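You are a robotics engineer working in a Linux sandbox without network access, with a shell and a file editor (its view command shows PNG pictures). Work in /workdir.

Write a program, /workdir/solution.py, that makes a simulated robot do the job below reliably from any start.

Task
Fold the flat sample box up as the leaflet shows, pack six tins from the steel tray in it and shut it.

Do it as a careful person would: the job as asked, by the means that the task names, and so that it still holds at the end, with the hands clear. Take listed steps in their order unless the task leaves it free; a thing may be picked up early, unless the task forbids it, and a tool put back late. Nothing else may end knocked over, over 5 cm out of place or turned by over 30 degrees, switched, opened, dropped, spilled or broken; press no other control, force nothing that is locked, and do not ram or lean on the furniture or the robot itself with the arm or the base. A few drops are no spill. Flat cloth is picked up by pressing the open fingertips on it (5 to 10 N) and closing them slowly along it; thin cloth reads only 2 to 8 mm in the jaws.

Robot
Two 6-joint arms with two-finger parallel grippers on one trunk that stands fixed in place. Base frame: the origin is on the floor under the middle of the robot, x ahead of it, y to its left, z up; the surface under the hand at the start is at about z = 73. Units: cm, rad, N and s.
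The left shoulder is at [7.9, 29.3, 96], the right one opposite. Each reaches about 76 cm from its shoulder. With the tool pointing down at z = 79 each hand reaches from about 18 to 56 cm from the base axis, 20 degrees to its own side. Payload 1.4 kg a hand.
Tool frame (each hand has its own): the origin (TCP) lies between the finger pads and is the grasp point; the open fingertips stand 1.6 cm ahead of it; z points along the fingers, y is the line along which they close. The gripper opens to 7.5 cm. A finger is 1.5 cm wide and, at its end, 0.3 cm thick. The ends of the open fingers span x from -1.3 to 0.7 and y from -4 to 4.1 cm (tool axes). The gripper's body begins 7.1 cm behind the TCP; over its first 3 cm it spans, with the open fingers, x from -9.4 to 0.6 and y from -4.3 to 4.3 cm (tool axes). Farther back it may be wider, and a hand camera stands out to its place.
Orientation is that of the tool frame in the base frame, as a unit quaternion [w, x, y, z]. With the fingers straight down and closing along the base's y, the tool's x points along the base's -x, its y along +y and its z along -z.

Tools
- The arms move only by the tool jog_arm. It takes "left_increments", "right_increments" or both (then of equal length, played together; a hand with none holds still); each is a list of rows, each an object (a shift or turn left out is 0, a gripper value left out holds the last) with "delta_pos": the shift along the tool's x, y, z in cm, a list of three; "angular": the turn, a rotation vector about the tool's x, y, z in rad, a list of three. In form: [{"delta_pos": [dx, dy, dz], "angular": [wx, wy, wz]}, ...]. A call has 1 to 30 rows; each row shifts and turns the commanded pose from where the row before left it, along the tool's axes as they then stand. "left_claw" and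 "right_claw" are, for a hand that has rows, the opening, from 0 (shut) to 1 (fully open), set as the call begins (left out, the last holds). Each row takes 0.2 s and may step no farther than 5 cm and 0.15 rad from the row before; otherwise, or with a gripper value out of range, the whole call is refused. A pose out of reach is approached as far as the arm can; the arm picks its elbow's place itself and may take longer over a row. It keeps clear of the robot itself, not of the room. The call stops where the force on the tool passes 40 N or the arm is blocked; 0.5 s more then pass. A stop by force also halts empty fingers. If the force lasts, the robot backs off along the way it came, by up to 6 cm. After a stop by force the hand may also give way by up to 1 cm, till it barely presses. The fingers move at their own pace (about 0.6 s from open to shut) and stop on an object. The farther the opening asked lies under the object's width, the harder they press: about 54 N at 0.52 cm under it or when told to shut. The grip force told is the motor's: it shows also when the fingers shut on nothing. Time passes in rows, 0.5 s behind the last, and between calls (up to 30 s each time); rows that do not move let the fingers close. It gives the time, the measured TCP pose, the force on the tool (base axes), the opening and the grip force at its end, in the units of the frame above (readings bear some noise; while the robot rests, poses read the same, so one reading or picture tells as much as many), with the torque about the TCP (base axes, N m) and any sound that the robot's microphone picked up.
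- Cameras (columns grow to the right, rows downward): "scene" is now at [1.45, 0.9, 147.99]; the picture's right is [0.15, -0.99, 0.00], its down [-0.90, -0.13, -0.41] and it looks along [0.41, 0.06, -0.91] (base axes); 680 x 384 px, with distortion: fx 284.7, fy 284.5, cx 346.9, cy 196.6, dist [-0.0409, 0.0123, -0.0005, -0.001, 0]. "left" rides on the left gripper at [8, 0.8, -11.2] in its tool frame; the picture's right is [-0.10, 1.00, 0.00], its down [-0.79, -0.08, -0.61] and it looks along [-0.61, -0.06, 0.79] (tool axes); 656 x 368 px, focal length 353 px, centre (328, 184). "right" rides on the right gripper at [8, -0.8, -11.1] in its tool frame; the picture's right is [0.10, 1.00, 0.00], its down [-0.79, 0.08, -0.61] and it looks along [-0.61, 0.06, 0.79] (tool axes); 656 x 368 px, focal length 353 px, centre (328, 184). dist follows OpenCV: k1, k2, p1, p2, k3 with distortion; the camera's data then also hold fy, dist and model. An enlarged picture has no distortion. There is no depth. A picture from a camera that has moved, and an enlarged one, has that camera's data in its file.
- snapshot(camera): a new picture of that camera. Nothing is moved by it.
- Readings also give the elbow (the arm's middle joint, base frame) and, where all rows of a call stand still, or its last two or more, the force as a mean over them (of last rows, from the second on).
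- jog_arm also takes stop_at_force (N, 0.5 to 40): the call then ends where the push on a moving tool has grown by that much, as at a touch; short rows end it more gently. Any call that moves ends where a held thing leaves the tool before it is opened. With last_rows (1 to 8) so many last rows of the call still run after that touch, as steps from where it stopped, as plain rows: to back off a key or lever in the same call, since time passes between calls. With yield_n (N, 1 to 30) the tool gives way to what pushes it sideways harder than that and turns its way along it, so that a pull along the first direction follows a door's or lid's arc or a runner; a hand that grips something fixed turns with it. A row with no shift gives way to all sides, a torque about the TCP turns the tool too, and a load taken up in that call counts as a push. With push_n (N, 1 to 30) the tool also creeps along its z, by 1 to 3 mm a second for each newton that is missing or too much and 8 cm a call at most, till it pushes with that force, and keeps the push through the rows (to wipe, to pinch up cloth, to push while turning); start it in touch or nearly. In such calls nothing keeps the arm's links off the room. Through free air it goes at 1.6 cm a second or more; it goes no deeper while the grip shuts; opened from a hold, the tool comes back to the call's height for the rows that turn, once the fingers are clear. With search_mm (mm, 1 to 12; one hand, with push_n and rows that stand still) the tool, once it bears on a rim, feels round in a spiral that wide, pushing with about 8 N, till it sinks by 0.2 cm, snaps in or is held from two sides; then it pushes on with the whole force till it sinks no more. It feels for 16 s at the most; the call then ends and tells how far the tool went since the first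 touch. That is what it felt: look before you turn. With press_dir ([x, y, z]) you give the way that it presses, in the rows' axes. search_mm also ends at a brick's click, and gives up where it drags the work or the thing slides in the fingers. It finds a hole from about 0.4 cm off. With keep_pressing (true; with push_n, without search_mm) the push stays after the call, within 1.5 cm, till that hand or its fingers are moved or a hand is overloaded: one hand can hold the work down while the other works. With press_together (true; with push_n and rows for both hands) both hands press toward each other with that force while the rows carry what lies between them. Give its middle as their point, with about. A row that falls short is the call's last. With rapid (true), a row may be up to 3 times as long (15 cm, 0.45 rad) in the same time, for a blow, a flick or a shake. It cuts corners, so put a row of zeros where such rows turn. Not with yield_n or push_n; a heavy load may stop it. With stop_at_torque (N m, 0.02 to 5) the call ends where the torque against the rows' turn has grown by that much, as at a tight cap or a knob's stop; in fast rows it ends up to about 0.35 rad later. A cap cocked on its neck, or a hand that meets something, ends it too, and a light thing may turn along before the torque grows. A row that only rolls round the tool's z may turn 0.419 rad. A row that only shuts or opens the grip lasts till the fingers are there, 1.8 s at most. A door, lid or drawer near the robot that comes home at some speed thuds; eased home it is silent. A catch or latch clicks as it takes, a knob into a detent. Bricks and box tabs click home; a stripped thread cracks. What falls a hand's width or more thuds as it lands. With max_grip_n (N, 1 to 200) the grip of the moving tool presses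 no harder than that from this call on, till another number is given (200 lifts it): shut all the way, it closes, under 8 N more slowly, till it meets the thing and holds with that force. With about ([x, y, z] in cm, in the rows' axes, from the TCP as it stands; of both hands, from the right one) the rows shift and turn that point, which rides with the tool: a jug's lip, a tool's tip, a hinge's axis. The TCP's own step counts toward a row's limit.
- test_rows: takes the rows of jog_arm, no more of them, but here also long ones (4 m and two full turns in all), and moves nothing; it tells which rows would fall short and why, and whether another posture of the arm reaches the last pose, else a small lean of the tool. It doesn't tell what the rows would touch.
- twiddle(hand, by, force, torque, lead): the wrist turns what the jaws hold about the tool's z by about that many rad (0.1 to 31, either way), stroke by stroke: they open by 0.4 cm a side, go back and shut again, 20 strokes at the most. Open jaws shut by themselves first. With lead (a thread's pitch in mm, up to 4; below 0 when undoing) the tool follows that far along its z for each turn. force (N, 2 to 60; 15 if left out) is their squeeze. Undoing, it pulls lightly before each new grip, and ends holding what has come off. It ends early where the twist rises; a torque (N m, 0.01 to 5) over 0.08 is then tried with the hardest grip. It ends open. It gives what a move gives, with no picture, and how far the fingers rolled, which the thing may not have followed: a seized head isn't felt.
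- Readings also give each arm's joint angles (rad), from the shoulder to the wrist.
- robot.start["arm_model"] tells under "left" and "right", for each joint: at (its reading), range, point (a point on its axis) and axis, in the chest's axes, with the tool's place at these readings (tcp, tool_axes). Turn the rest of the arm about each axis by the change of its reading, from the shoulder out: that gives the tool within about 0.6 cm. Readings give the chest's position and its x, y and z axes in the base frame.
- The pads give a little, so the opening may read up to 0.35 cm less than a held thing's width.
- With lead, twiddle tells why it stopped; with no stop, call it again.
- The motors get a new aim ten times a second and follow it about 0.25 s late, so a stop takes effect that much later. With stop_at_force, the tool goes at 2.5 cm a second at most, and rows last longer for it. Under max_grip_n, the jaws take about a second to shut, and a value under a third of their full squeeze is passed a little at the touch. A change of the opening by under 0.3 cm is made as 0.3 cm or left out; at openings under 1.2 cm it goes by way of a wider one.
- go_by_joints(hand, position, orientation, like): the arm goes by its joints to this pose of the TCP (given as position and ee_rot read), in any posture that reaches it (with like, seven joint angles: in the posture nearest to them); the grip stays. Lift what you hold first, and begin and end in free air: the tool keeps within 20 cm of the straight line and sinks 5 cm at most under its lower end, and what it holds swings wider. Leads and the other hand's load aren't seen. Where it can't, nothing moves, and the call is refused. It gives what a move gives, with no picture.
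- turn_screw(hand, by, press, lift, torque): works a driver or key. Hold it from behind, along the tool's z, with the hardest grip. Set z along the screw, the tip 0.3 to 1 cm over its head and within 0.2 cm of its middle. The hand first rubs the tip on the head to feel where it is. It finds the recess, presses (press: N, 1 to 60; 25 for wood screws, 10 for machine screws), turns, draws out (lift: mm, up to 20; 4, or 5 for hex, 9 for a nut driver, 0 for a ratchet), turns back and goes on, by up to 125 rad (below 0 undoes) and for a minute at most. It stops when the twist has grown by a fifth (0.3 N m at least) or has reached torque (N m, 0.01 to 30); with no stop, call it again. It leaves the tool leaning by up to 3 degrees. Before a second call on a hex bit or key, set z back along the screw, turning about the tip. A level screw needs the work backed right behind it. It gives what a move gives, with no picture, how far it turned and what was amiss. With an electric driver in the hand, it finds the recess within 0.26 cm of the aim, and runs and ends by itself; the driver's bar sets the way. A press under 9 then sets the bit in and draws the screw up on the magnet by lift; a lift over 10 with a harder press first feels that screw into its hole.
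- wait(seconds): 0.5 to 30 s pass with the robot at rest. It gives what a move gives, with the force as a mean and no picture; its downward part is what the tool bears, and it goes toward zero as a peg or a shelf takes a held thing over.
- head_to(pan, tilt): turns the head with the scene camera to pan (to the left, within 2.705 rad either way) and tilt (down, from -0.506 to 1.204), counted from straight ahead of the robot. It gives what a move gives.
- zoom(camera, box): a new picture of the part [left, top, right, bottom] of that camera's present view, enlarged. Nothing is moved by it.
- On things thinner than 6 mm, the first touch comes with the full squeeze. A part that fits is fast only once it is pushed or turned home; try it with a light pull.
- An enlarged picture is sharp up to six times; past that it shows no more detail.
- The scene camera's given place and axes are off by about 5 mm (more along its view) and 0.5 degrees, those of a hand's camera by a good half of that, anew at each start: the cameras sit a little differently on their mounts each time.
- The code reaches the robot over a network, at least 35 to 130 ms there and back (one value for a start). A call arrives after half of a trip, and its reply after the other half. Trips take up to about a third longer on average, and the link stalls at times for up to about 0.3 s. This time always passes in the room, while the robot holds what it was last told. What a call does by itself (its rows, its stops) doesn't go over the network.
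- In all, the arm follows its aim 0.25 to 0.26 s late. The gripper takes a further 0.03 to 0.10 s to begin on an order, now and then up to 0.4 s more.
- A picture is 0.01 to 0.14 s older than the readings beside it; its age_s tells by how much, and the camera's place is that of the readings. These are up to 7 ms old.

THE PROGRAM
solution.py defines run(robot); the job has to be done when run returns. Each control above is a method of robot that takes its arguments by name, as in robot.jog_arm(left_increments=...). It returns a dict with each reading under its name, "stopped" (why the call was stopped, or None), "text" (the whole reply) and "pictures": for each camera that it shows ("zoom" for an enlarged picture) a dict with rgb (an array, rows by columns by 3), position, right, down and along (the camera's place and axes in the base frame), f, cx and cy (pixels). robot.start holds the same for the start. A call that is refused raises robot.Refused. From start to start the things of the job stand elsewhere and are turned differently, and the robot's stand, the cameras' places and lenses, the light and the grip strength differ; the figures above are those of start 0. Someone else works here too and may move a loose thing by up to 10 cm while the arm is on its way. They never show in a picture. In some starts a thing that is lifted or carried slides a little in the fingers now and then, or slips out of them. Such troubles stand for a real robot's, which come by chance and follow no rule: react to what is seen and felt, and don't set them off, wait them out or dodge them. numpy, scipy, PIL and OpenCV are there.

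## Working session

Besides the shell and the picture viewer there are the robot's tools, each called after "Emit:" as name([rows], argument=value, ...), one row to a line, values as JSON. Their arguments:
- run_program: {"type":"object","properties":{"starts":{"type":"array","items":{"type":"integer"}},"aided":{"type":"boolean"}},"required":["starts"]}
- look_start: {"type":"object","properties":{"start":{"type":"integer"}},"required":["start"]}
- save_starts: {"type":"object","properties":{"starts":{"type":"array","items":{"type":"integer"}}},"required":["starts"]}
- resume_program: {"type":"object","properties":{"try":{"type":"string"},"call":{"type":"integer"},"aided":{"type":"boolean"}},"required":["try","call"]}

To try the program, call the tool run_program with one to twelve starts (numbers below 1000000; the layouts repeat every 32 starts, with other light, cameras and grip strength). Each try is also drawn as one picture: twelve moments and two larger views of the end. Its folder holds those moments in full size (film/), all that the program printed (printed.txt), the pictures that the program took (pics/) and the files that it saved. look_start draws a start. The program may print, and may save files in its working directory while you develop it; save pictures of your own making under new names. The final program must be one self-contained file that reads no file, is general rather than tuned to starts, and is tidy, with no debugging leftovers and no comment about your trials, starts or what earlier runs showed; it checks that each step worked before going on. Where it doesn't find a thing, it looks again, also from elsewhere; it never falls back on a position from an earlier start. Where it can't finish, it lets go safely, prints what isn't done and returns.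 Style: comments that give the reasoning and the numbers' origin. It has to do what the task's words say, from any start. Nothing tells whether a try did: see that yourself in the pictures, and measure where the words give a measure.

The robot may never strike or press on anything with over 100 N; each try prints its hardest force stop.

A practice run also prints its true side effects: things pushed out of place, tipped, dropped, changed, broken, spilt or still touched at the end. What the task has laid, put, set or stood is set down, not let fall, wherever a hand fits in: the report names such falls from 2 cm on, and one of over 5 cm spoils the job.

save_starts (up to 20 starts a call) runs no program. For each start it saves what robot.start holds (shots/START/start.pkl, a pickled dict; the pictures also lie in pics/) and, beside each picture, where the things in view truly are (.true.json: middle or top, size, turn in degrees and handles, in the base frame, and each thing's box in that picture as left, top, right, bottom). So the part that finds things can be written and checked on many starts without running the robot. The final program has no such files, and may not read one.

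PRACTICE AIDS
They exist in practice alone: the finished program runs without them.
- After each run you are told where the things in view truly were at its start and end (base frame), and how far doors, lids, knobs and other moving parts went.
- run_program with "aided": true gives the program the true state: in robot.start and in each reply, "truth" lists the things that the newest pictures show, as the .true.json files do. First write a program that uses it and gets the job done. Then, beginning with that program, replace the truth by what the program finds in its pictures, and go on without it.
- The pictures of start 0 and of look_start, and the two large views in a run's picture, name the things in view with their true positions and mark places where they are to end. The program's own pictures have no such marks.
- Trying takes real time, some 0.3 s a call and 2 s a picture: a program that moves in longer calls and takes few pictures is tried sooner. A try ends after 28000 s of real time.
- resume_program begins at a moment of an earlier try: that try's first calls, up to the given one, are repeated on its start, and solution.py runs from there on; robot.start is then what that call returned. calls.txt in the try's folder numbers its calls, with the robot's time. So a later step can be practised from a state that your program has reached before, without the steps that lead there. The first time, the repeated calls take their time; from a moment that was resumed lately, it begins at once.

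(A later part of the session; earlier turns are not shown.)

Emit:
run_program(starts=[1,3,5,7,8,11,12,15,16,21,27,28], aided=true)

```text
start 1: the program ran to its end; ended at 1269 s after 960 calls; force stops 1, the hardest at 40 N; side effects: none; picture: runs/066_start1/film.png
truly, at the start (base frame, cm): flat sample box middle [46.2, -3.3, 73.1], turned 165.0 degrees; tin middle [37.8, 20.9, 74.5], turned 144.0 degrees; flat sample box inside top [46.2, -3.4, 73.3], turned 165.0 degrees; tin middle [45.3, 22.5, 74.5], turned 98.0 degrees; tin middle [51.1, 31.5, 74.5], turned 75.0 degrees; tin middle [36.3, 28.4, 74.5], turned 167.0 degrees; tin middle [52.7, 24.1, 74.5], turned 52.0 degrees; tin middle [43.7, 29.9, 74.5], turned 121.0 degrees; flat sample box right side middle [34.5, -0.1, 73.1], turned to 0.0 degrees (shut 90.0, open 0.0); flat sample box right back ear middle [31.9, -9.9, 73.1], turned to 0.0 degrees (shut 90.0, open 0.0); flat sample box right front ear middle [37.2, 9.8, 73.1], turned to -0.0 degrees (shut 90.0, open 0.0); flat sample box right lid wing middle [30.3, -19.8, 73.1], turned to 0.0 degrees (shut 90.0, open 0.0); flat sample box back wall middle [43.6, -13.0, 73.1], turned to -0.0 degrees (shut 90.0, open 0.0); flat sample box front wall middle [48.8, 6.5, 73.1], turned to -0.0 degrees (shut 90.0, open 0.0); flat sample box wall top middle [49.5, 9.2, 73.1], turned to -0.0 degrees (shut 90.0, open 0.0); steel tray middle [44.5, 26.2, 73.6], turned 102.0 degrees
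truly, at the end (base frame, cm): flat sample box middle [40.8, -22.1, 73.1], turned -173.0 degrees; tin middle [46.4, -24.8, 74.4], turned 124.0 degrees; flat sample box inside top [40.8, -22.3, 73.3], turned -173.0 degrees; tin middle [40.9, -25.2, 74.4], turned 97.0 degrees; tin middle [35.4, -26.1, 74.4], turned -8.0 degrees; tin middle [46.0, -18.8, 74.4], turned -45.0 degrees; tin middle [40.4, -19.6, 74.4], turned 108.0 degrees; tin middle [34.9, -20.4, 74.4], turned 161.0 degrees; flat sample box lid flap middle [43.4, -42.7, 88.7], turned to 33.2 degrees (shut 90.0, open 0.0); flat sample box right lid wing middle [33.5, -38.2, 82.4], turned to 88.7 degrees (shut 90.0, open 0.0); flat sample box lid middle [42.8, -38.4, 81.0], turned to 27.8 degrees (shut 90.0, open 0.0); flat sample box left lid wing middle [51.6, -36.0, 82.4], turned to 95.5 degrees (shut 90.0, open 0.0); flat sample box right back ear middle [34.8, -30.3, 75.6], turned to 88.8 degrees (shut 90.0, open 0.0); flat sample box back wall middle [42.0, -31.9, 74.2], turned to 25.4 degrees (shut 90.0, open 0.0); flat sample box right side middle [31.2, -23.3, 75.6], turned to 89.3 degrees (shut 90.0, open 0.0); steel tray middle [44.5, 26.2, 73.6], turned 102.0 degrees
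truly, parts that move: flat sample box right side turns from 90 (shut) to 0 (open) degrees: 0 at the start, 0 to 141.6 on the way, 89.3 at the end; flat sample box right back ear turns from 90 (shut) to 0 (open) degrees: 0 at the start, -11.3 to 172 on the way, 88.8 at the end; flat sample box right front ear turns from 90 (shut) to 0 (open) degrees: -0 at the start, -11.1 to 148.6 on the way, 89.6 at the end; flat sample box right lid wing turns from 90 (shut) to 0 (open) degrees: 0 at the start, 0 to 166.8 on the way, 88.7 at the end; flat sample box back wall turns from 90 (shut) to 0 (open) degrees: -0 at the start, -1.1 to 77.1 on the way, 25.4 at the end; flat sample box front wall turns from 90 (shut) to 0 (open) degrees: -0 at the start, -1.8 to 92.8 on the way, 89.4 at the end; flat sample box wall top turns from 90 (shut) to 0 (open) degrees: -0 at the start, -0.5 to 96.8 on the way, 84.3 at the end; flat sample box lid flap turns from 90 (shut) to 0 (open) degrees: 0 at the start, 0 to 113.3 on the way, 33.2 at the end
While folding the near wing in: stopped in row 1 (right hand): the force on the tool passed its limit at 40 N (the readings are from after the stop); the commanded pose is now the measured one.
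While shutting the lid: the box is not as it was.
Failed at finding the box. Not done: shutting the lid.

start 3: the program ran to its end; ended at 1346 s after 913 calls; force stops 3, the hardest at 40 N; side effects: none; picture: runs/066_start3/film.png
truly, at the start (base frame, cm): flat sample box middle [48.9, -9.9, 73.1], turned -178.0 degrees; tin middle [56.9, 20.7, 74.5], turned -114.0 degrees; flat sample box inside top [48.9, -10.1, 73.3], turned -178.0 degrees; tin middle [62.4, 15.5, 74.5], turned -68.0 degrees; tin middle [67.6, 21.0, 74.5], turned -91.0 degrees; tin middle [51.3, 25.9, 74.5], turned -160.0 degrees; tin middle [62.1, 26.2, 74.5], turned -137.0 degrees; tin middle [56.5, 31.4, 74.5], turned 177.0 degrees; flat sample box right front ear middle [36.4, -0.1, 73.1], turned to -0.0 degrees (shut 90.0, open 0.0); flat sample box right side middle [36.8, -10.3, 73.1], turned to 0.0 degrees (shut 90.0, open 0.0); flat sample box right back ear middle [37.1, -20.4, 73.1], turned to 0.0 degrees (shut 90.0, open 0.0); flat sample box front wall middle [48.5, 0.2, 73.1], turned to -0.0 degrees (shut 90.0, open 0.0); flat sample box wall top middle [48.4, 3.0, 73.1], turned to -0.0 degrees (shut 90.0, open 0.0); flat sample box inner wall middle [48.4, 5.7, 73.1], turned to 0.0 degrees (shut 90.0, open 0.0); flat sample box back wall middle [49.2, -20.1, 73.1], turned to -0.0 degrees (shut 90.0, open 0.0); flat sample box right lid wing middle [38.5, -30.3, 73.1], turned to 0.0 degrees (shut 90.0, open 0.0)
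truly, at the end (base frame, cm): flat sample box middle [42.6, -21.5, 73.1], turned -173.0 degrees; tin middle [48.0, -23.8, 74.4], turned 70.0 degrees; flat sample box inside top [42.6, -21.7, 73.3], turned -173.0 degrees; tin middle [42.6, -24.4, 74.4], turned -165.0 degrees; tin middle [37.0, -19.7, 74.4], turned 126.0 degrees; tin middle [37.2, -25.7, 74.4], turned -60.0 degrees; tin middle [48.1, -18.9, 74.4], turned -20.0 degrees; tin middle [42.9, -19.3, 74.4], turned 53.0 degrees; flat sample box right back ear middle [36.6, -29.6, 75.6], turned to 90.3 degrees (shut 90.0, open 0.0); flat sample box back wall middle [43.5, -29.2, 75.6], turned to 88.2 degrees (shut 90.0, open 0.0); flat sample box right lid wing middle [33.6, -23.0, 75.9], turned to 94.1 degrees (shut 90.0, open 0.0); flat sample box right side middle [33.0, -22.7, 75.6], turned to 89.5 degrees (shut 90.0, open 0.0); flat sample box lid middle [42.7, -22.2, 77.8], turned to 93.9 degrees (shut 90.0, open 0.0); flat sample box left lid wing middle [51.6, -20.9, 75.9], turned to 94.6 degrees (shut 90.0, open 0.0); flat sample box right front ear middle [35.0, -15.1, 75.6], turned to 89.6 degrees (shut 90.0, open 0.0); flat sample box wall top middle [41.7, -14.2, 78.0], turned to 91.1 degrees (shut 90.0, open 0.0)
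truly, parts that move: flat sample box right front ear turns from 90 (shut) to 0 (open) degrees: -0 at the start, -12.7 to 149 on the way, 89.6 at the end; flat sample box right side turns from 90 (shut) to 0 (open) degrees: 0 at the start, 0 to 143.1 on the way, 89.5 at the end; flat sample box right back ear turns from 90 (shut) to 0 (open) degrees: 0 at the start, -12.9 to 171.9 on the way, 90.3 at the end; flat sample box front wall turns from 90 (shut) to 0 (open) degrees: -0 at the start, -3 to 93.3 on the way, 89.4 at the end; flat sample box wall top turns from 90 (shut) to 0 (open) degrees: -0 at the start, -0.5 to 95.4 on the way, 91.1 at the end; flat sample box inner wall turns from 90 (shut) to 0 (open) degrees: 0 at the start, 0 to 114.5 on the way, 88.1 at the end; flat sample box back wall turns from 90 (shut) to 0 (open) degrees: -0 at the start, -1.4 to 90.6 on the way, 88.2 at the end; flat sample box right lid wing turns from 90 (shut) to 0 (open) degrees: 0 at the start, 0 to 172 on the way, 94.1 at the end
While raising the far side: stopped in row 1 (right hand): the force on the tool passed its limit at 40 N (the readings are from after the stop); the commanded pose is now the measured one.
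While raising the far side: stopped in row 1 (right hand): the force on the tool passed its limit at 40 N (the readings are from after the stop); the commanded pose is now the measured one.
While folding the flap in: stopped in row 2 (right hand): the force on the tool passed its limit at 40 N (the readings are from after the stop); the commanded pose is now the measured one.
While packing the tins: a finger came down on something.
The box is folded, holds six tins and is shut.

start 5: the program ran to its end; ended at 458 s after 327 calls; force stops 1, the hardest at 40 N; side effects: none; picture: runs/066_start5/film.png
truly, at the start (base frame, cm): flat sample box middle [41.0, -16.2, 73.1], turned 173.0 degrees; tin middle [45.8, 25.3, 74.5], turned 147.0 degrees; flat sample box inside top [41.0, -16.4, 73.3], turned 173.0 degrees; tin middle [53.4, 24.5, 74.5], turned 124.0 degrees; tin middle [51.7, 9.4, 74.5], turned -144.0 degrees; tin middle [52.5, 16.9, 74.5], turned 170.0 degrees; tin middle [44.2, 10.2, 74.5], turned -121.0 degrees; tin middle [45.0, 17.7, 74.5], turned -167.0 degrees; flat sample box right front ear middle [30.2, -4.6, 73.1], turned to -0.0 degrees (shut 90.0, open 0.0); flat sample box right side middle [29.0, -14.7, 73.1], turned to 0.0 degrees (shut 90.0, open 0.0); flat sample box front wall middle [42.2, -6.1, 73.1], turned to -0.0 degrees (shut 90.0, open 0.0); flat sample box wall top middle [42.5, -3.4, 73.1], turned to -0.0 degrees (shut 90.0, open 0.0); flat sample box inner wall middle [42.9, -0.7, 73.1], turned to -0.0 degrees (shut 90.0, open 0.0); flat sample box right back ear middle [27.8, -24.7, 73.1], turned to 0.0 degrees (shut 90.0, open 0.0); flat sample box back wall middle [39.8, -26.3, 73.1], turned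 to -0.0 degrees (shut 90.0, open 0.0); flat sample box left front ear middle [54.2, -7.5, 73.1], turned to -0.0 degrees (shut 90.0, open 0.0)
truly, at the end (base frame, cm): flat sample box middle [35.2, -18.9, 73.2], turned -170.0 degrees; tin middle [45.8, 25.3, 74.5], turned 147.0 degrees; flat sample box inside top [35.3, -19.0, 73.3], turned -170.0 degrees; tin middle [53.4, 24.5, 74.5], turned 124.0 degrees; tin middle [51.7, 9.4, 74.5], turned -144.0 degrees; tin middle [52.5, 16.9, 74.5], turned 170.0 degrees; tin middle [44.2, 10.2, 74.5], turned -121.0 degrees; tin middle [45.0, 17.7, 74.5], turned -167.0 degrees; flat sample box right lid wing middle [27.9, -40.5, 73.2], turned to 0.1 degrees (shut 90.0, open 0.0); flat sample box lid flap middle [40.3, -47.3, 73.1], turned to 0.0 degrees (shut 90.0, open 0.0); flat sample box lid middle [38.7, -38.3, 73.2], turned to -0.0 degrees (shut 90.0, open 0.0); flat sample box right back ear middle [29.4, -27.8, 76.0], turned to 81.5 degrees (shut 90.0, open 0.0); flat sample box back wall middle [37.0, -28.8, 73.2], turned to 0.0 degrees (shut 90.0, open 0.0); flat sample box left lid wing middle [49.7, -36.6, 73.2], turned to 0.1 degrees (shut 90.0, open 0.0); flat sample box left back ear middle [43.8, -25.2, 76.0], turned to 82.0 degrees (shut 90.0, open 0.0); flat sample box right side middle [25.3, -20.6, 75.6], turned to 80.7 degrees (shut 90.0, open 0.0)
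truly, parts that move: flat sample box right front ear turns from 90 (shut) to 0 (open) degrees: -0 at the start, -13.7 to -0 on the way, -1.8 at the end; flat sample box right side turns from 90 (shut) to 0 (open) degrees: 0 at the start, 0 to 143.6 on the way, 80.7 at the end; flat sample box front wall turns from 90 (shut) to 0 (open) degrees: -0 at the start, -0.7 to 0.6 on the way, -0 at the end; flat sample box wall top turns from 90 (shut) to 0 (open) degrees: -0 at the start, -0.3 to -0 on the way, -0 at the end; flat sample box inner wall turns from 90 (shut) to 0 (open) degrees: -0 at the start, -0 to 0.6 on the way, 0.1 at the end; flat sample box right back ear turns from 90 (shut) to 0 (open) degrees: 0 at the start, -13.8 to 160.5 on the way, 81.5 at the end; flat sample box back wall turns from 90 (shut) to 0 (open) degrees: -0 at the start, -0.2 to 0.2 on the way, 0 at the end; flat sample box left front ear turns from 90 (shut) to 0 (open) degrees: -0 at the start, -15 to 0.2 on the way, -3.1 at the end
While raising the far side: stopped in row 3 (right hand): the force on the tool passed its limit at 40 N (the readings are from after the stop); the commanded pose is now the measured one.
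While folding the far front ear in: a pose was out of reach.
While folding the far front ear in: a pose was out of reach.
While folding the far front ear in: a pose was out of reach.
While folding the far front ear in: a pose was out of reach.
While folding the far front ear in: a pose was out of reach.
Failed at folding the far front ear in. Not done: folding the far front ear in; folding the near front ear in; doubling the front wall; folding the far wing in; folding the near wing in; folding the flap in; pressing the far back ear home; pressing the near back ear home; packing the tins; shutting the lid.

start 7: the program ran to its end; ended at 1324 s after 899 calls; force stops 1, the hardest at 40 N; side effects: none; picture: runs/066_start7/film.png
truly, at the start (base frame, cm): flat sample box middle [48.8, -17.4, 73.1], turned -149.0 degrees; tin middle [57.3, 22.8, 74.5], turned 90.0 degrees; tin middle [47.2, 9.1, 74.5], turned 159.0 degrees; tin middle [54.0, 12.6, 74.5], turned 113.0 degrees; tin middle [60.8, 16.0, 74.5], turned 67.0 degrees; tin middle [50.6, 19.3, 74.5], turned 136.0 degrees; tin middle [43.8, 15.9, 74.5], turned -178.0 degrees; flat sample box right front ear middle [33.2, -14.7, 73.1], turned to -0.0 degrees (shut 90.0, open 0.0); flat sample box inner wall middle [40.9, -3.9, 73.1], turned to 0.0 degrees (shut 90.0, open 0.0); flat sample box wall top middle [42.3, -6.3, 73.1], turned to -0.0 degrees (shut 90.0, open 0.0); flat sample box front wall middle [43.7, -8.7, 73.1], turned to -0.0 degrees (shut 90.0, open 0.0); flat sample box right side middle [38.4, -23.6, 73.1], turned to 0.0 degrees (shut 90.0, open 0.0); flat sample box left front ear middle [54.0, -2.4, 73.1], turned to -0.0 degrees (shut 90.0, open 0.0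); flat sample box right back ear middle [43.6, -32.2, 73.1], turned to 0.0 degrees (shut 90.0, open 0.0); flat sample box left side middle [59.3, -11.2, 73.1], turned to 0.0 degrees (shut 90.0, open 0.0); flat sample box back wall middle [54.0, -26.1, 73.1], turned to -0.0 degrees (shut 90.0, open 0.0)
truly, at the end (base frame, cm): flat sample box middle [42.0, -23.0, 73.1], turned -175.0 degrees; tin middle [47.3, -26.1, 74.4], turned 119.0 degrees; flat sample box inside top [42.0, -23.2, 73.3], turned -175.0 degrees; tin middle [36.5, -20.8, 74.4], turned 36.0 degrees; tin middle [36.4, -26.4, 74.4], turned -113.0 degrees; tin middle [47.0, -20.3, 74.4], turned 177.0 degrees; tin middle [41.4, -27.3, 74.4], turned 153.0 degrees; tin middle [42.2, -21.0, 74.4], turned 68.0 degrees; flat sample box lid flap middle [44.1, -45.0, 87.9], turned to 42.4 degrees (shut 90.0, open 0.0); flat sample box right lid wing middle [34.5, -39.6, 82.4], turned to 94.9 degrees (shut 90.0, open 0.0); flat sample box lid middle [43.6, -39.8, 80.9], turned to 10.5 degrees (shut 90.0, open 0.0); flat sample box left lid wing middle [52.5, -37.9, 82.4], turned to 95.7 degrees (shut 90.0, open 0.0); flat sample box right back ear middle [35.8, -30.8, 75.6], turned to 93.3 degrees (shut 90.0, open 0.0); flat sample box back wall middle [42.9, -32.7, 74.5], turned to 33.7 degrees (shut 90.0, open 0.0); flat sample box right side middle [32.4, -23.9, 75.6], turned to 89.2 degrees (shut 90.0, open 0.0); flat sample box left back ear middle [49.6, -29.7, 75.6], turned to 89.5 degrees (shut 90.0, open 0.0)
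truly, parts that move: flat sample box right front ear turns from 90 (shut) to 0 (open) degrees: -0 at the start, -15.4 to 156.2 on the way, 89.6 at the end; flat sample box inner wall turns from 90 (shut) to 0 (open) degrees: 0 at the start, 0 to 113.5 on the way, 90.4 at the end; flat sample box wall top turns from 90 (shut) to 0 (open) degrees: -0 at the start, -0.4 to 98.6 on the way, 88.6 at the end; flat sample box front wall turns from 90 (shut) to 0 (open) degrees: -0 at the start, -3.3 to 91.7 on the way, 89.4 at the end; flat sample box right side turns from 90 (shut) to 0 (open) degrees: 0 at the start, 0 to 144.2 on the way, 89.2 at the end; flat sample box left front ear turns from 90 (shut) to 0 (open) degrees: -0 at the start, -25.7 to 141.5 on the way, 89.6 at the end; flat sample box right back ear turns from 90 (shut) to 0 (open) degrees: 0 at the start, -15.6 to 172 on the way, 93.3 at the end; flat sample box left side turns from 90 (shut) to 0 (open) degrees: 0 at the start, 0 to 148 on the way, 89.2 at the end
While raising the near side: stopped in row 2 (right hand): the force on the tool passed its limit at 40 N (the readings are from after the stop); the commanded pose is now the measured one.
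While packing the tins: the tin came down on something.
While shutting the lid: the box is not as it was.
Failed at finding the box. Not done: shutting the lid.

start 8: the program ran to its end; ended at 1399 s after 1034 calls; force stops 6, the hardest at 40 N; side effects: none; picture: runs/066_start8/film.png
truly, at the start (base frame, cm): flat sample box middle [39.9, -9.2, 73.1], turned -154.0 degrees; tin middle [54.8, 10.2, 74.5], turned -59.0 degrees; flat sample box inside top [40.0, -9.4, 73.3], turned -154.0 degrees; tin middle [46.4, 25.0, 74.5], turned -174.0 degrees; tin middle [59.0, 16.5, 74.5], turned -82.0 degrees; tin middle [48.5, 14.4, 74.5], turned -105.0 degrees; tin middle [52.7, 20.7, 74.5], turned -128.0 degrees; tin middle [42.2, 18.6, 74.5], turned -151.0 degrees; flat sample box right side middle [29.0, -14.5, 73.1], turned to 0.0 degrees (shut 90.0, open 0.0); flat sample box right front ear middle [24.6, -5.2, 73.1], turned to -0.0 degrees (shut 90.0, open 0.0); flat sample box front wall middle [35.6, -0.1, 73.1], turned to -0.0 degrees (shut 90.0, open 0.0); flat sample box wall top middle [34.4, 2.4, 73.1], turned to -0.0 degrees (shut 90.0, open 0.0); flat sample box inner wall middle [33.2, 4.9, 73.1], turned to 0.0 degrees (shut 90.0, open 0.0); flat sample box right back ear middle [33.4, -23.5, 73.1], turned to 0.0 degrees (shut 90.0, open 0.0); flat sample box back wall middle [44.3, -18.4, 73.1], turned to -0.0 degrees (shut 90.0, open 0.0); steel tray middle [50.6, 17.6, 73.6], turned -124.0 degrees
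truly, at the end (base frame, cm): flat sample box middle [41.5, -14.3, 73.1], turned -176.0 degrees; tin middle [41.7, -12.0, 74.4], turned -98.0 degrees; flat sample box inside top [41.5, -14.5, 73.3], turned -176.0 degrees; tin middle [46.6, -17.3, 74.4], turned 163.0 degrees; tin middle [40.6, -17.9, 74.4], turned 170.0 degrees; tin middle [35.8, -18.2, 74.4], turned 109.0 degrees; tin middle [46.7, -11.7, 74.4], turned -69.0 degrees; tin middle [35.7, -12.3, 74.4], turned 70.0 degrees; flat sample box lid flap middle [42.5, -30.1, 91.7], turned to 46.5 degrees (shut 90.0, open 0.0); flat sample box right lid wing middle [33.2, -27.1, 84.3], turned to 92.4 degrees (shut 90.0, open 0.0); flat sample box lid middle [42.4, -28.1, 83.3], turned to 20.9 degrees (shut 90.0, open 0.0); flat sample box left lid wing middle [51.3, -26.0, 84.3], turned to 94.6 degrees (shut 90.0, open 0.0); flat sample box right back ear middle [35.1, -22.0, 75.6], turned to 90.1 degrees (shut 90.0, open 0.0); flat sample box back wall middle [42.1, -23.6, 74.9], turned to 46.0 degrees (shut 90.0, open 0.0); steel tray middle [50.6, 17.6, 73.6], turned -124.0 degrees; flat sample box left back ear middle [48.9, -21.2, 75.6], turned to 90.0 degrees (shut 90.0, open 0.0)
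truly, parts that move: flat sample box right side turns from 90 (shut) to 0 (open) degrees: 0 at the start, 0 to 141.2 on the way, 89.4 at the end; flat sample box right front ear turns from 90 (shut) to 0 (open) degrees: -0 at the start, -9.3 to 158.4 on the way, 89.6 at the end; flat sample box front wall turns from 90 (shut) to 0 (open) degrees: -0 at the start, -2.8 to 91.5 on the way, 89.4 at the end; flat sample box wall top turns from 90 (shut) to 0 (open) degrees: -0 at the start, -0.4 to 97.2 on the way, 92.3 at the end; flat sample box inner wall turns from 90 (shut) to 0 (open) degrees: 0 at the start, 0 to 113.2 on the way, 86.9 at the end; flat sample box right back ear turns from 90 (shut) to 0 (open) degrees: 0 at the start, -9.5 to 172 on the way, 90.1 at the end; flat sample box back wall turns from 90 (shut) to 0 (open) degrees: -0 at the start, -1.5 to 90.5 on the way, 46 at the end; flat sample box right lid wing turns from 90 (shut) to 0 (open) degrees: 0 at the start, 0 to 170.9 on the way, 92.4 at the end
While raising the near side: stopped in row 1 (right hand): the force on the tool passed its limit at 40 N (the readings are from after the stop); the commanded pose is now the measured one.
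While raising the near side: stopped in row 2 (right hand): the force on the tool passed its limit at 40 N (the readings are from after the stop); the commanded pose is now the measured one.
While doubling the front wall: the ears block the inner wall.
While packing the tins: stopped in row 2 (left hand): the force on the tool passed its limit at 40 N (the readings are from after the stop); the commanded pose is now the measured one.
While packing the tins: a pose was out of reach.
While packing the tins: stopped in row 2 (left hand): the force on the tool passed its limit at 40 N (the readings are from after the stop); the commanded pose is now the measured one.
While packing the tins: the tin is not in the jaws.
While shutting the lid: the box is not as it was.
While shutting the lid: the box is not as it was.
Failed at finding the box. Not done: shutting the lid.

start 11: the program ran to its end; ended at 1080 s after 767 calls; force stops 0; side effects: none; picture: runs/066_start11/film.png
truly, at the start (base frame, cm): flat sample box middle [33.4, -8.3, 73.1], turned -167.0 degrees; tin middle [25.6, 28.1, 74.5], turned 103.0 degrees; flat sample box inside top [33.5, -8.5, 73.3], turned -167.0 degrees; tin middle [29.3, 34.7, 74.5], turned 126.0 degrees; tin middle [35.9, 31.0, 74.5], turned 80.0 degrees; tin middle [42.6, 27.3, 74.5], turned 34.0 degrees; tin middle [38.9, 20.7, 74.5], turned 11.0 degrees; tin middle [32.3, 24.4, 74.5], turned 57.0 degrees; flat sample box front wall middle [31.1, 1.6, 73.1], turned to -0.0 degrees (shut 90.0, open 0.0); flat sample box wall top middle [30.5, 4.3, 73.1], turned to -0.0 degrees (shut 90.0, open 0.0); flat sample box inner wall middle [29.8, 6.9, 73.1], turned to 0.0 degrees (shut 90.0, open 0.0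); flat sample box right front ear middle [19.3, -1.1, 73.1], turned to -0.0 degrees (shut 90.0, open 0.0); flat sample box right side middle [21.7, -11.1, 73.1], turned to 0.0 degrees (shut 90.0, open 0.0); flat sample box left front ear middle [42.9, 4.5, 73.1], turned to -0.0 degrees (shut 90.0, open 0.0); steel tray middle [34.1, 27.7, 73.6], turned 61.0 degrees; flat sample box left side middle [45.2, -5.5, 73.1], turned to 0.0 degrees (shut 90.0, open 0.0)
truly, at the end (base frame, cm): flat sample box middle [41.2, -22.4, 73.1], turned -175.0 degrees; tin middle [35.1, -26.1, 74.4], turned -36.0 degrees; flat sample box inside top [41.2, -22.6, 73.3], turned -175.0 degrees; tin middle [32.7, 25.0, 74.5], turned 58.0 degrees; tin middle [36.0, 31.1, 74.5], turned 80.0 degrees; tin middle [42.6, 27.4, 74.5], turned 34.0 degrees; tin middle [25.6, 28.1, 74.5], turned 103.0 degrees; tin middle [29.3, 34.7, 74.5], turned 126.0 degrees; flat sample box right lid wing middle [34.0, -43.3, 75.0], turned to 92.7 degrees (shut 90.0, open 0.0); steel tray middle [34.1, 27.7, 73.6], turned 61.0 degrees; flat sample box lid flap middle [43.9, -50.4, 74.7], turned to 51.9 degrees (shut 90.0, open 0.0); flat sample box right back ear middle [35.0, -30.3, 75.6], turned to 92.0 degrees (shut 90.0, open 0.0); flat sample box lid middle [43.1, -42.1, 73.2], turned to -0.0 degrees (shut 90.0, open 0.0); flat sample box back wall middle [42.1, -32.5, 73.1], turned to 0.0 degrees (shut 90.0, open 0.0); flat sample box left lid wing middle [52.1, -41.5, 75.0], turned to 95.6 degrees (shut 90.0, open 0.0); flat sample box right side middle [31.6, -23.4, 75.6], turned to 89.7 degrees (shut 90.0, open 0.0)
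truly, parts that move: flat sample box front wall turns from 90 (shut) to 0 (open) degrees: -0 at the start, -3.9 to 91.5 on the way, 89.4 at the end; flat sample box wall top turns from 90 (shut) to 0 (open) degrees: -0 at the start, -0.4 to 107.7 on the way, 94 at the end; flat sample box inner wall turns from 90 (shut) to 0 (open) degrees: 0 at the start, 0 to 110.4 on the way, 85.1 at the end; flat sample box right front ear turns from 90 (shut) to 0 (open) degrees: -0 at the start, -6.8 to 155.9 on the way, 89.6 at the end; flat sample box right side turns from 90 (shut) to 0 (open) degrees: 0 at the start, 0 to 139.2 on the way, 89.7 at the end; flat sample box left front ear turns from 90 (shut) to 0 (open) degrees: -0 at the start, -27.9 to 152.2 on the way, 89.6 at the end; flat sample box left side turns from 90 (shut) to 0 (open) degrees: 0 at the start, 0 to 149.2 on the way, 90 at the end; flat sample box lid flap turns from 90 (shut) to 0 (open) degrees: 0 at the start, 0 to 106.7 on the way, 51.9 at the end
While packing the tins: a pose was out of reach.
While packing the tins: a pose was out of reach.
While packing the tins: a tin is not where it was.
While packing the tins: a tin is not where it was.
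While packing the tins: a tin is not where it was.
While packing the tins: a tin is not where it was.
While packing the tins: a tin is not where it was.
While packing the tins: a tin is not where it was.
Failed at packing the tins. Not done: packing the tins; shutting the lid.

start 12: the program ran to its end; ended at 1334 s after 793 calls; force stops 0; side effects: none; picture: runs/066_start12/film.png
truly, at the start (base frame, cm): flat sample box middle [47.9, -20.1, 73.1], turned -178.0 degrees; tin middle [58.6, 20.4, 74.5], turned -35.0 degrees; flat sample box inside top [47.9, -20.3, 73.3], turned -178.0 degrees; tin middle [45.5, 9.6, 74.5], turned -104.0 degrees; tin middle [60.3, 13.0, 74.5], turned -12.0 degrees; tin middle [43.8, 17.0, 74.5], turned -127.0 degrees; tin middle [51.2, 18.7, 74.5], turned -81.0 degrees; tin middle [52.9, 11.3, 74.5], turned -58.0 degrees; flat sample box right front ear middle [35.4, -10.4, 73.1], turned to -0.0 degrees (shut 90.0, open 0.0); flat sample box right side middle [35.7, -20.6, 73.1], turned to 0.0 degrees (shut 90.0, open 0.0); flat sample box front wall middle [47.5, -10.0, 73.1], turned to -0.0 degrees (shut 90.0, open 0.0); flat sample box wall top middle [47.3, -7.2, 73.1], turned to -0.0 degrees (shut 90.0, open 0.0); flat sample box inner wall middle [47.2, -4.5, 73.1], turned to -0.0 degrees (shut 90.0, open 0.0); flat sample box right back ear middle [36.2, -30.7, 73.1], turned to 0.0 degrees (shut 90.0, open 0.0); flat sample box back wall middle [48.3, -30.2, 73.1], turned to -0.0 degrees (shut 90.0, open 0.0); flat sample box left front ear middle [59.5, -9.4, 73.1], turned to -0.0 degrees (shut 90.0, open 0.0)
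truly, at the end (base frame, cm): flat sample box middle [42.5, -22.7, 73.1], turned -174.0 degrees; tin middle [37.2, -26.1, 74.4], turned -25.0 degrees; flat sample box inside top [42.5, -22.9, 73.3], turned -174.0 degrees; tin middle [42.1, -26.1, 74.4], turned -127.0 degrees; tin middle [60.0, 14.3, 74.5], turned -12.0 degrees; tin middle [47.4, -26.3, 74.4], turned -156.0 degrees; tin middle [51.2, 19.6, 74.5], turned -81.0 degrees; tin middle [58.5, 21.4, 74.5], turned -35.0 degrees; flat sample box right lid wing middle [35.6, -43.6, 75.0], turned to 93.5 degrees (shut 90.0, open 0.0); flat sample box lid flap middle [45.5, -50.8, 74.6], turned to 46.8 degrees (shut 90.0, open 0.0); flat sample box right back ear middle [36.4, -30.6, 75.6], turned to 92.2 degrees (shut 90.0, open 0.0); flat sample box lid middle [44.6, -42.3, 73.1], turned to -0.0 degrees (shut 90.0, open 0.0); flat sample box back wall middle [43.6, -32.8, 73.1], turned to 0.0 degrees (shut 90.0, open 0.0); flat sample box left lid wing middle [53.6, -41.7, 75.0], turned to 95.2 degrees (shut 90.0, open 0.0); flat sample box right side middle [32.9, -23.7, 75.6], turned to 89.8 degrees (shut 90.0, open 0.0); flat sample box left back ear middle [50.3, -30.0, 75.6], turned to 74.2 degrees (shut 90.0, open 0.0)
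truly, parts that move: flat sample box right front ear turns from 90 (shut) to 0 (open) degrees: -0 at the start, -10.9 to 148.7 on the way, 89.6 at the end; flat sample box right side turns from 90 (shut) to 0 (open) degrees: 0 at the start, 0 to 141.5 on the way, 89.8 at the end; flat sample box front wall turns from 90 (shut) to 0 (open) degrees: -0 at the start, -3.6 to 93.5 on the way, 89.4 at the end; flat sample box wall top turns from 90 (shut) to 0 (open) degrees: -0 at the start, -0.6 to 105.7 on the way, 94.6 at the end; flat sample box inner wall turns from 90 (shut) to 0 (open) degrees: -0 at the start, -0.1 to 113.8 on the way, 84.5 at the end; flat sample box right back ear turns from 90 (shut) to 0 (open) degrees: 0 at the start, -11.2 to 172 on the way, 92.2 at the end; flat sample box back wall turns from 90 (shut) to 0 (open) degrees: -0 at the start, -1.4 to 0.9 on the way, 0 at the end; flat sample box left front ear turns from 90 (shut) to 0 (open) degrees: -0 at the start, -18.2 to 139.8 on the way, 89.6 at the end
While packing the tins: a tin is not where it was.
While packing the tins: a pose was out of reach.
While packing the tins: a finger came down on something.
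While packing the tins: a pose was out of reach.
While packing the tins: a pose was out of reach.
While packing the tins: a pose was out of reach.
While packing the tins: a pose was out of reach.
While packing the tins: a pose was out of reach.
Failed at packing the tins. Not done: packing the tins; shutting the lid.

start 15: the program ran to its end; ended at 1106 s after 771 calls; force stops 1, the hardest at 40 N; side effects: none; picture: runs/066_start15/film.png
truly, at the start (base frame, cm): flat sample box middle [44.3, -13.4, 73.1], turned 174.0 degrees; tin middle [43.4, 13.2, 74.5], turned -95.0 degrees; flat sample box inside top [44.3, -13.6, 73.3], turned 174.0 degrees; tin middle [50.4, 10.0, 74.5], turned -49.0 degrees; tin middle [39.6, 23.2, 74.5], turned -164.0 degrees; tin middle [53.5, 17.0, 74.5], turned -72.0 degrees; tin middle [36.5, 16.3, 74.5], turned -141.0 degrees; tin middle [46.6, 20.1, 74.5], turned -118.0 degrees; flat sample box right side middle [32.2, -12.2, 73.1], turned to 0.0 degrees (shut 90.0, open 0.0); steel tray middle [45.0, 16.6, 73.6], turned -114.0 degrees; flat sample box right front ear middle [33.3, -2.0, 73.1], turned to -0.0 degrees (shut 90.0, open 0.0); flat sample box right back ear middle [31.2, -22.2, 73.1], turned to 0.0 degrees (shut 90.0, open 0.0); flat sample box front wall middle [45.3, -3.3, 73.1], turned to -0.0 degrees (shut 90.0, open 0.0); flat sample box back wall middle [43.2, -23.5, 73.1], turned to -0.0 degrees (shut 90.0, open 0.0); flat sample box wall top middle [45.6, -0.6, 73.1], turned to -0.0 degrees (shut 90.0, open 0.0); flat sample box inner wall middle [45.9, 2.2, 73.1], turned to -0.0 degrees (shut 90.0, open 0.0)
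truly, at the end (base frame, cm): flat sample box middle [36.9, -23.3, 73.1], turned -176.0 degrees; tin middle [42.3, -26.4, 74.4], turned -65.0 degrees; flat sample box inside top [36.9, -23.5, 73.3], turned -176.0 degrees; tin middle [31.5, -27.5, 74.4], turned -101.0 degrees; tin middle [36.5, -26.7, 74.4], turned -178.0 degrees; tin middle [41.6, -20.4, 74.4], turned 120.0 degrees; tin middle [36.5, -21.3, 74.4], turned -176.0 degrees; tin middle [30.7, -21.5, 74.4], turned -162.0 degrees; flat sample box lid flap middle [38.5, -43.7, 89.2], turned to 42.4 degrees (shut 90.0, open 0.0); flat sample box right lid wing middle [29.0, -38.8, 83.0], turned to 92.8 degrees (shut 90.0, open 0.0); flat sample box lid middle [38.2, -39.4, 81.6], turned to 15.8 degrees (shut 90.0, open 0.0); flat sample box left lid wing middle [47.1, -37.4, 83.0], turned to 94.8 degrees (shut 90.0, open 0.0); flat sample box right back ear middle [30.6, -31.2, 75.6], turned to 89.3 degrees (shut 90.0, open 0.0); flat sample box back wall middle [37.7, -33.0, 74.6], turned to 35.6 degrees (shut 90.0, open 0.0); flat sample box left back ear middle [44.4, -30.1, 75.6], turned to 89.3 degrees (shut 90.0, open 0.0); flat sample box right side middle [27.3, -24.1, 75.6], turned to 89.4 degrees (shut 90.0, open 0.0)
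truly, parts that move: flat sample box right side turns from 90 (shut) to 0 (open) degrees: 0 at the start, 0 to 145.9 on the way, 89.4 at the end; flat sample box right front ear turns from 90 (shut) to 0 (open) degrees: -0 at the start, -19.6 to 160.4 on the way, 89.6 at the end; flat sample box right back ear turns from 90 (shut) to 0 (open) degrees: 0 at the start, -19.7 to 172 on the way, 89.3 at the end; flat sample box front wall turns from 90 (shut) to 0 (open) degrees: -0 at the start, -2.1 to 91.7 on the way, 89.4 at the end; flat sample box back wall turns from 90 (shut) to 0 (open) degrees: -0 at the start, -1.2 to 86.5 on the way, 35.6 at the end; flat sample box wall top turns from 90 (shut) to 0 (open) degrees: -0 at the start, -0.5 to 97.9 on the way, 87.3 at the end; flat sample box inner wall turns from 90 (shut) to 0 (open) degrees: -0 at the start, -0.1 to 110.8 on the way, 91.8 at the end; flat sample box lid flap turns from 90 (shut) to 0 (open) degrees: 0 at the start, 0 to 109.7 on the way, 42.4 at the end
While raising the far side: stopped in row 1 (right hand): the force on the tool passed its limit at 40 N (the readings are from after the stop); the commanded pose is now the measured one.
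While shutting the lid: the box is not as it was.
Failed at finding the box. Not done: shutting the lid.

start 16: the program ran to its end; ended at 828 s after 618 calls; force stops 0; side effects: none; picture: runs/066_start16/film.png
truly, at the start (base frame, cm): flat sample box middle [36.9, -8.8, 73.1], turned 172.0 degrees; tin middle [48.2, 33.6, 74.5], turned -41.0 degrees; flat sample box inside top [36.9, -9.0, 73.3], turned 172.0 degrees; tin middle [40.6, 32.7, 74.5], turned -87.0 degrees; tin middle [49.1, 26.1, 74.5], turned -18.0 degrees; tin middle [34.0, 24.2, 74.5], turned -110.0 degrees; tin middle [33.1, 31.7, 74.5], turned -133.0 degrees; tin middle [41.6, 25.1, 74.5], turned -64.0 degrees; flat sample box right front ear middle [26.4, 3.0, 73.1], turned to -0.0 degrees (shut 90.0, open 0.0); flat sample box right side middle [25.0, -7.1, 73.1], turned to 0.0 degrees (shut 90.0, open 0.0); flat sample box front wall middle [38.4, 1.2, 73.1], turned to -0.0 degrees (shut 90.0, open 0.0); flat sample box wall top middle [38.8, 3.9, 73.1], turned to -0.0 degrees (shut 90.0, open 0.0); flat sample box inner wall middle [39.2, 6.6, 73.1], turned to -0.0 degrees (shut 90.0, open 0.0); flat sample box right back ear middle [23.5, -17.1, 73.1], turned to 0.0 degrees (shut 90.0, open 0.0); flat sample box back wall middle [35.5, -18.9, 73.1], turned to -0.0 degrees (shut 90.0, open 0.0); flat sample box left front ear middle [50.4, -0.4, 73.1], turned to -0.0 degrees (shut 90.0, open 0.0)
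truly, at the end (base frame, cm): flat sample box middle [36.0, -25.9, 73.2], turned 169.0 degrees; tin middle [48.2, 33.6, 74.5], turned -41.0 degrees; flat sample box inside top [35.9, -26.0, 73.3], turned 169.0 degrees; tin middle [40.6, 32.7, 74.5], turned -87.0 degrees; tin middle [49.1, 26.1, 74.5], turned -18.0 degrees; tin middle [34.0, 24.2, 74.5], turned -110.0 degrees; tin middle [33.1, 31.7, 74.5], turned -133.0 degrees; tin middle [41.6, 25.1, 74.5], turned -64.0 degrees; flat sample box lid middle [32.1, -45.2, 73.1], turned to 0.0 degrees (shut 90.0, open 0.0); flat sample box left lid wing middle [40.9, -47.3, 75.0], turned to 94.9 degrees (shut 90.0, open 0.0); flat sample box lid flap middle [30.3, -54.2, 73.2], turned to 0.6 degrees (shut 90.0, open 0.0); flat sample box right back ear middle [27.7, -32.1, 75.6], turned to 82.3 degrees (shut 90.0, open 0.0); flat sample box right lid wing middle [21.2, -43.4, 73.2], turned to 0.5 degrees (shut 90.0, open 0.0); flat sample box back wall middle [34.0, -35.8, 73.2], turned to -0.0 degrees (shut 90.0, open 0.0); flat sample box left back ear middle [41.3, -34.8, 75.6], turned to 81.9 degrees (shut 90.0, open 0.0); steel tray middle [41.1, 28.9, 73.6], turned -83.0 degrees
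truly, parts that move: flat sample box right front ear turns from 90 (shut) to 0 (open) degrees: -0 at the start, -17.2 to 149.8 on the way, 89.6 at the end; flat sample box right side turns from 90 (shut) to 0 (open) degrees: 0 at the start, 0 to 144.9 on the way, 89.6 at the end; flat sample box front wall turns from 90 (shut) to 0 (open) degrees: -0 at the start, -2.5 to 91.5 on the way, 89.4 at the end; flat sample box wall top turns from 90 (shut) to 0 (open) degrees: -0 at the start, -0.6 to 105.8 on the way, 93.5 at the end; flat sample box inner wall turns from 90 (shut) to 0 (open) degrees: -0 at the start, -0 to 112 on the way, 85.7 at the end; flat sample box right back ear turns from 90 (shut) to 0 (open) degrees: 0 at the start, -17.4 to 158 on the way, 82.3 at the end; flat sample box back wall turns from 90 (shut) to 0 (open) degrees: -0 at the start, -1.4 to 0.8 on the way, -0 at the end; flat sample box left front ear turns from 90 (shut) to 0 (open) degrees: -0 at the start, -24.2 to 150.1 on the way, 89.6 at the end
While folding the far back ear in: the hands can't reach the box for this.
While folding the near wing in: a pose was out of reach.
While folding the near wing in: a pose was out of reach.
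While folding the near wing in: a pose was out of reach.
While folding the near wing in: a pose was out of reach.
While folding the near wing in: a pose was out of reach.
While folding the near wing in: a pose was out of reach.
While folding the near wing in: a pose was out of reach.
While folding the near wing in: a pose was out of reach.
While folding the near wing in: a pose was out of reach.
While folding the near wing in: a pose was out of reach.
Failed at folding the near wing in. Not done: folding the near wing in; folding the flap in; pressing the far back ear home; pressing the near back ear home; packing the tins; shutting the lid.

start 21: the program ran to its end; ended at 1218 s after 1012 calls; force stops 2, the hardest at 40 N; side effects: none; picture: runs/066_start21/film.png
truly, at the start (base frame, cm): flat sample box middle [35.1, -16.9, 73.1], turned 158.0 degrees; tin middle [26.7, 20.3, 74.5], turned -149.0 degrees; flat sample box inside top [35.0, -17.1, 73.3], turned 158.0 degrees; tin middle [41.7, 17.8, 74.5], turned -57.0 degrees; tin middle [33.0, 11.6, 74.5], turned -80.0 degrees; tin middle [40.5, 10.3, 74.5], turned -34.0 degrees; tin middle [34.2, 19.1, 74.5], turned -103.0 degrees; tin middle [25.5, 12.8, 74.5], turned -126.0 degrees; steel tray middle [33.6, 15.3, 73.6], turned -99.0 degrees; flat sample box right front ear middle [27.8, -2.9, 73.1], turned to -0.0 degrees (shut 90.0, open 0.0); flat sample box right side middle [23.9, -12.3, 73.1], turned to 0.0 degrees (shut 90.0, open 0.0); flat sample box front wall middle [39.0, -7.6, 73.1], turned to -0.0 degrees (shut 90.0, open 0.0); flat sample box wall top middle [40.0, -5.0, 73.1], turned to -0.0 degrees (shut 90.0, open 0.0); flat sample box inner wall middle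 [41.1, -2.5, 73.1], turned to -0.0 degrees (shut 90.0, open 0.0); flat sample box right back ear middle [20.1, -21.7, 73.1], turned to 0.0 degrees (shut 90.0, open 0.0); flat sample box back wall middle [31.3, -26.3, 73.1], turned to -0.0 degrees (shut 90.0, open 0.0)
truly, at the end (base frame, cm): flat sample box middle [40.2, -22.9, 73.1], turned -174.0 degrees; tin middle [39.7, -19.8, 74.4], turned 26.0 degrees; flat sample box inside top [40.3, -23.0, 73.3], turned -174.0 degrees; tin middle [45.4, -25.8, 74.4], turned -77.0 degrees; tin middle [34.4, -20.9, 74.4], turned 123.0 degrees; tin middle [40.2, -25.5, 74.4], turned 169.0 degrees; tin middle [26.7, 20.5, 74.5], turned -150.0 degrees; tin middle [34.2, 19.1, 74.5], turned -103.0 degrees; flat sample box right lid wing middle [33.3, -43.8, 75.0], turned to 92.4 degrees (shut 90.0, open 0.0); flat sample box lid flap middle [43.3, -50.7, 74.8], turned to 55.9 degrees (shut 90.0, open 0.0); flat sample box right back ear middle [34.1, -30.8, 75.6], turned to 91.7 degrees (shut 90.0, open 0.0); flat sample box lid middle [42.4, -42.5, 73.1], turned to -0.0 degrees (shut 90.0, open 0.0); flat sample box back wall middle [41.3, -32.9, 73.1], turned to 0.0 degrees (shut 90.0, open 0.0); flat sample box left lid wing middle [51.4, -41.8, 75.0], turned to 95.5 degrees (shut 90.0, open 0.0); flat sample box right side middle [30.6, -23.9, 75.6], turned to 89.2 degrees (shut 90.0, open 0.0); flat sample box left back ear middle [48.0, -29.9, 75.6], turned to 80.2 degrees (shut 90.0, open 0.0)
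truly, parts that move: flat sample box right front ear turns from 90 (shut) to 0 (open) degrees: -0 at the start, -22.1 to 158.5 on the way, 89.6 at the end; flat sample box right side turns from 90 (shut) to 0 (open) degrees: 0 at the start, 0 to 146.9 on the way, 89.2 at the end; flat sample box front wall turns from 90 (shut) to 0 (open) degrees: -0 at the start, -4.6 to 91.6 on the way, 89.4 at the end; flat sample box wall top turns from 90 (shut) to 0 (open) degrees: -0 at the start, -0.5 to 104 on the way, 90.2 at the end; flat sample box inner wall turns from 90 (shut) to 0 (open) degrees: -0 at the start, -0 to 111.6 on the way, 89 at the end; flat sample box right back ear turns from 90 (shut) to 0 (open) degrees: 0 at the start, -22.3 to 169.5 on the way, 91.7 at the end; flat sample box back wall turns from 90 (shut) to 0 (open) degrees: -0 at the start, -1.2 to 0.4 on the way, 0 at the end; flat sample box lid flap turns from 90 (shut) to 0 (open) degrees: 0 at the start, 0 to 113.2 on the way, 55.9 at the end
While raising the near side: stopped in row 1 (right hand): the force on the tool passed its limit at 40 N (the readings are from after the stop); the commanded pose is now the measured one.
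While folding the far wing in: the hands can't reach the box for this.
While folding the near wing in: stopped in row 1 (right hand): the force on the tool passed its limit at 40 N (the readings are from after the stop); the commanded pose is now the measured one.
While packing the tins: a pose was out of reach.
While packing the tins: no loose tin is within reach.
While packing the tins: no loose tin is within reach.
While packing the tins: no loose tin is within reach.
While packing the tins: no loose tin is within reach.
While packing the tins: no loose tin is within reach.
While packing the tins: no loose tin is within reach.
While packing the tins: no loose tin is within reach.
Failed at packing the tins. Not done: packing the tins; shutting the lid.

start 27: the program ran to its end; ended at 420 s after 285 calls; force stops 3, the hardest at 48 N; side effects: none; picture: runs/066_start27/film.png
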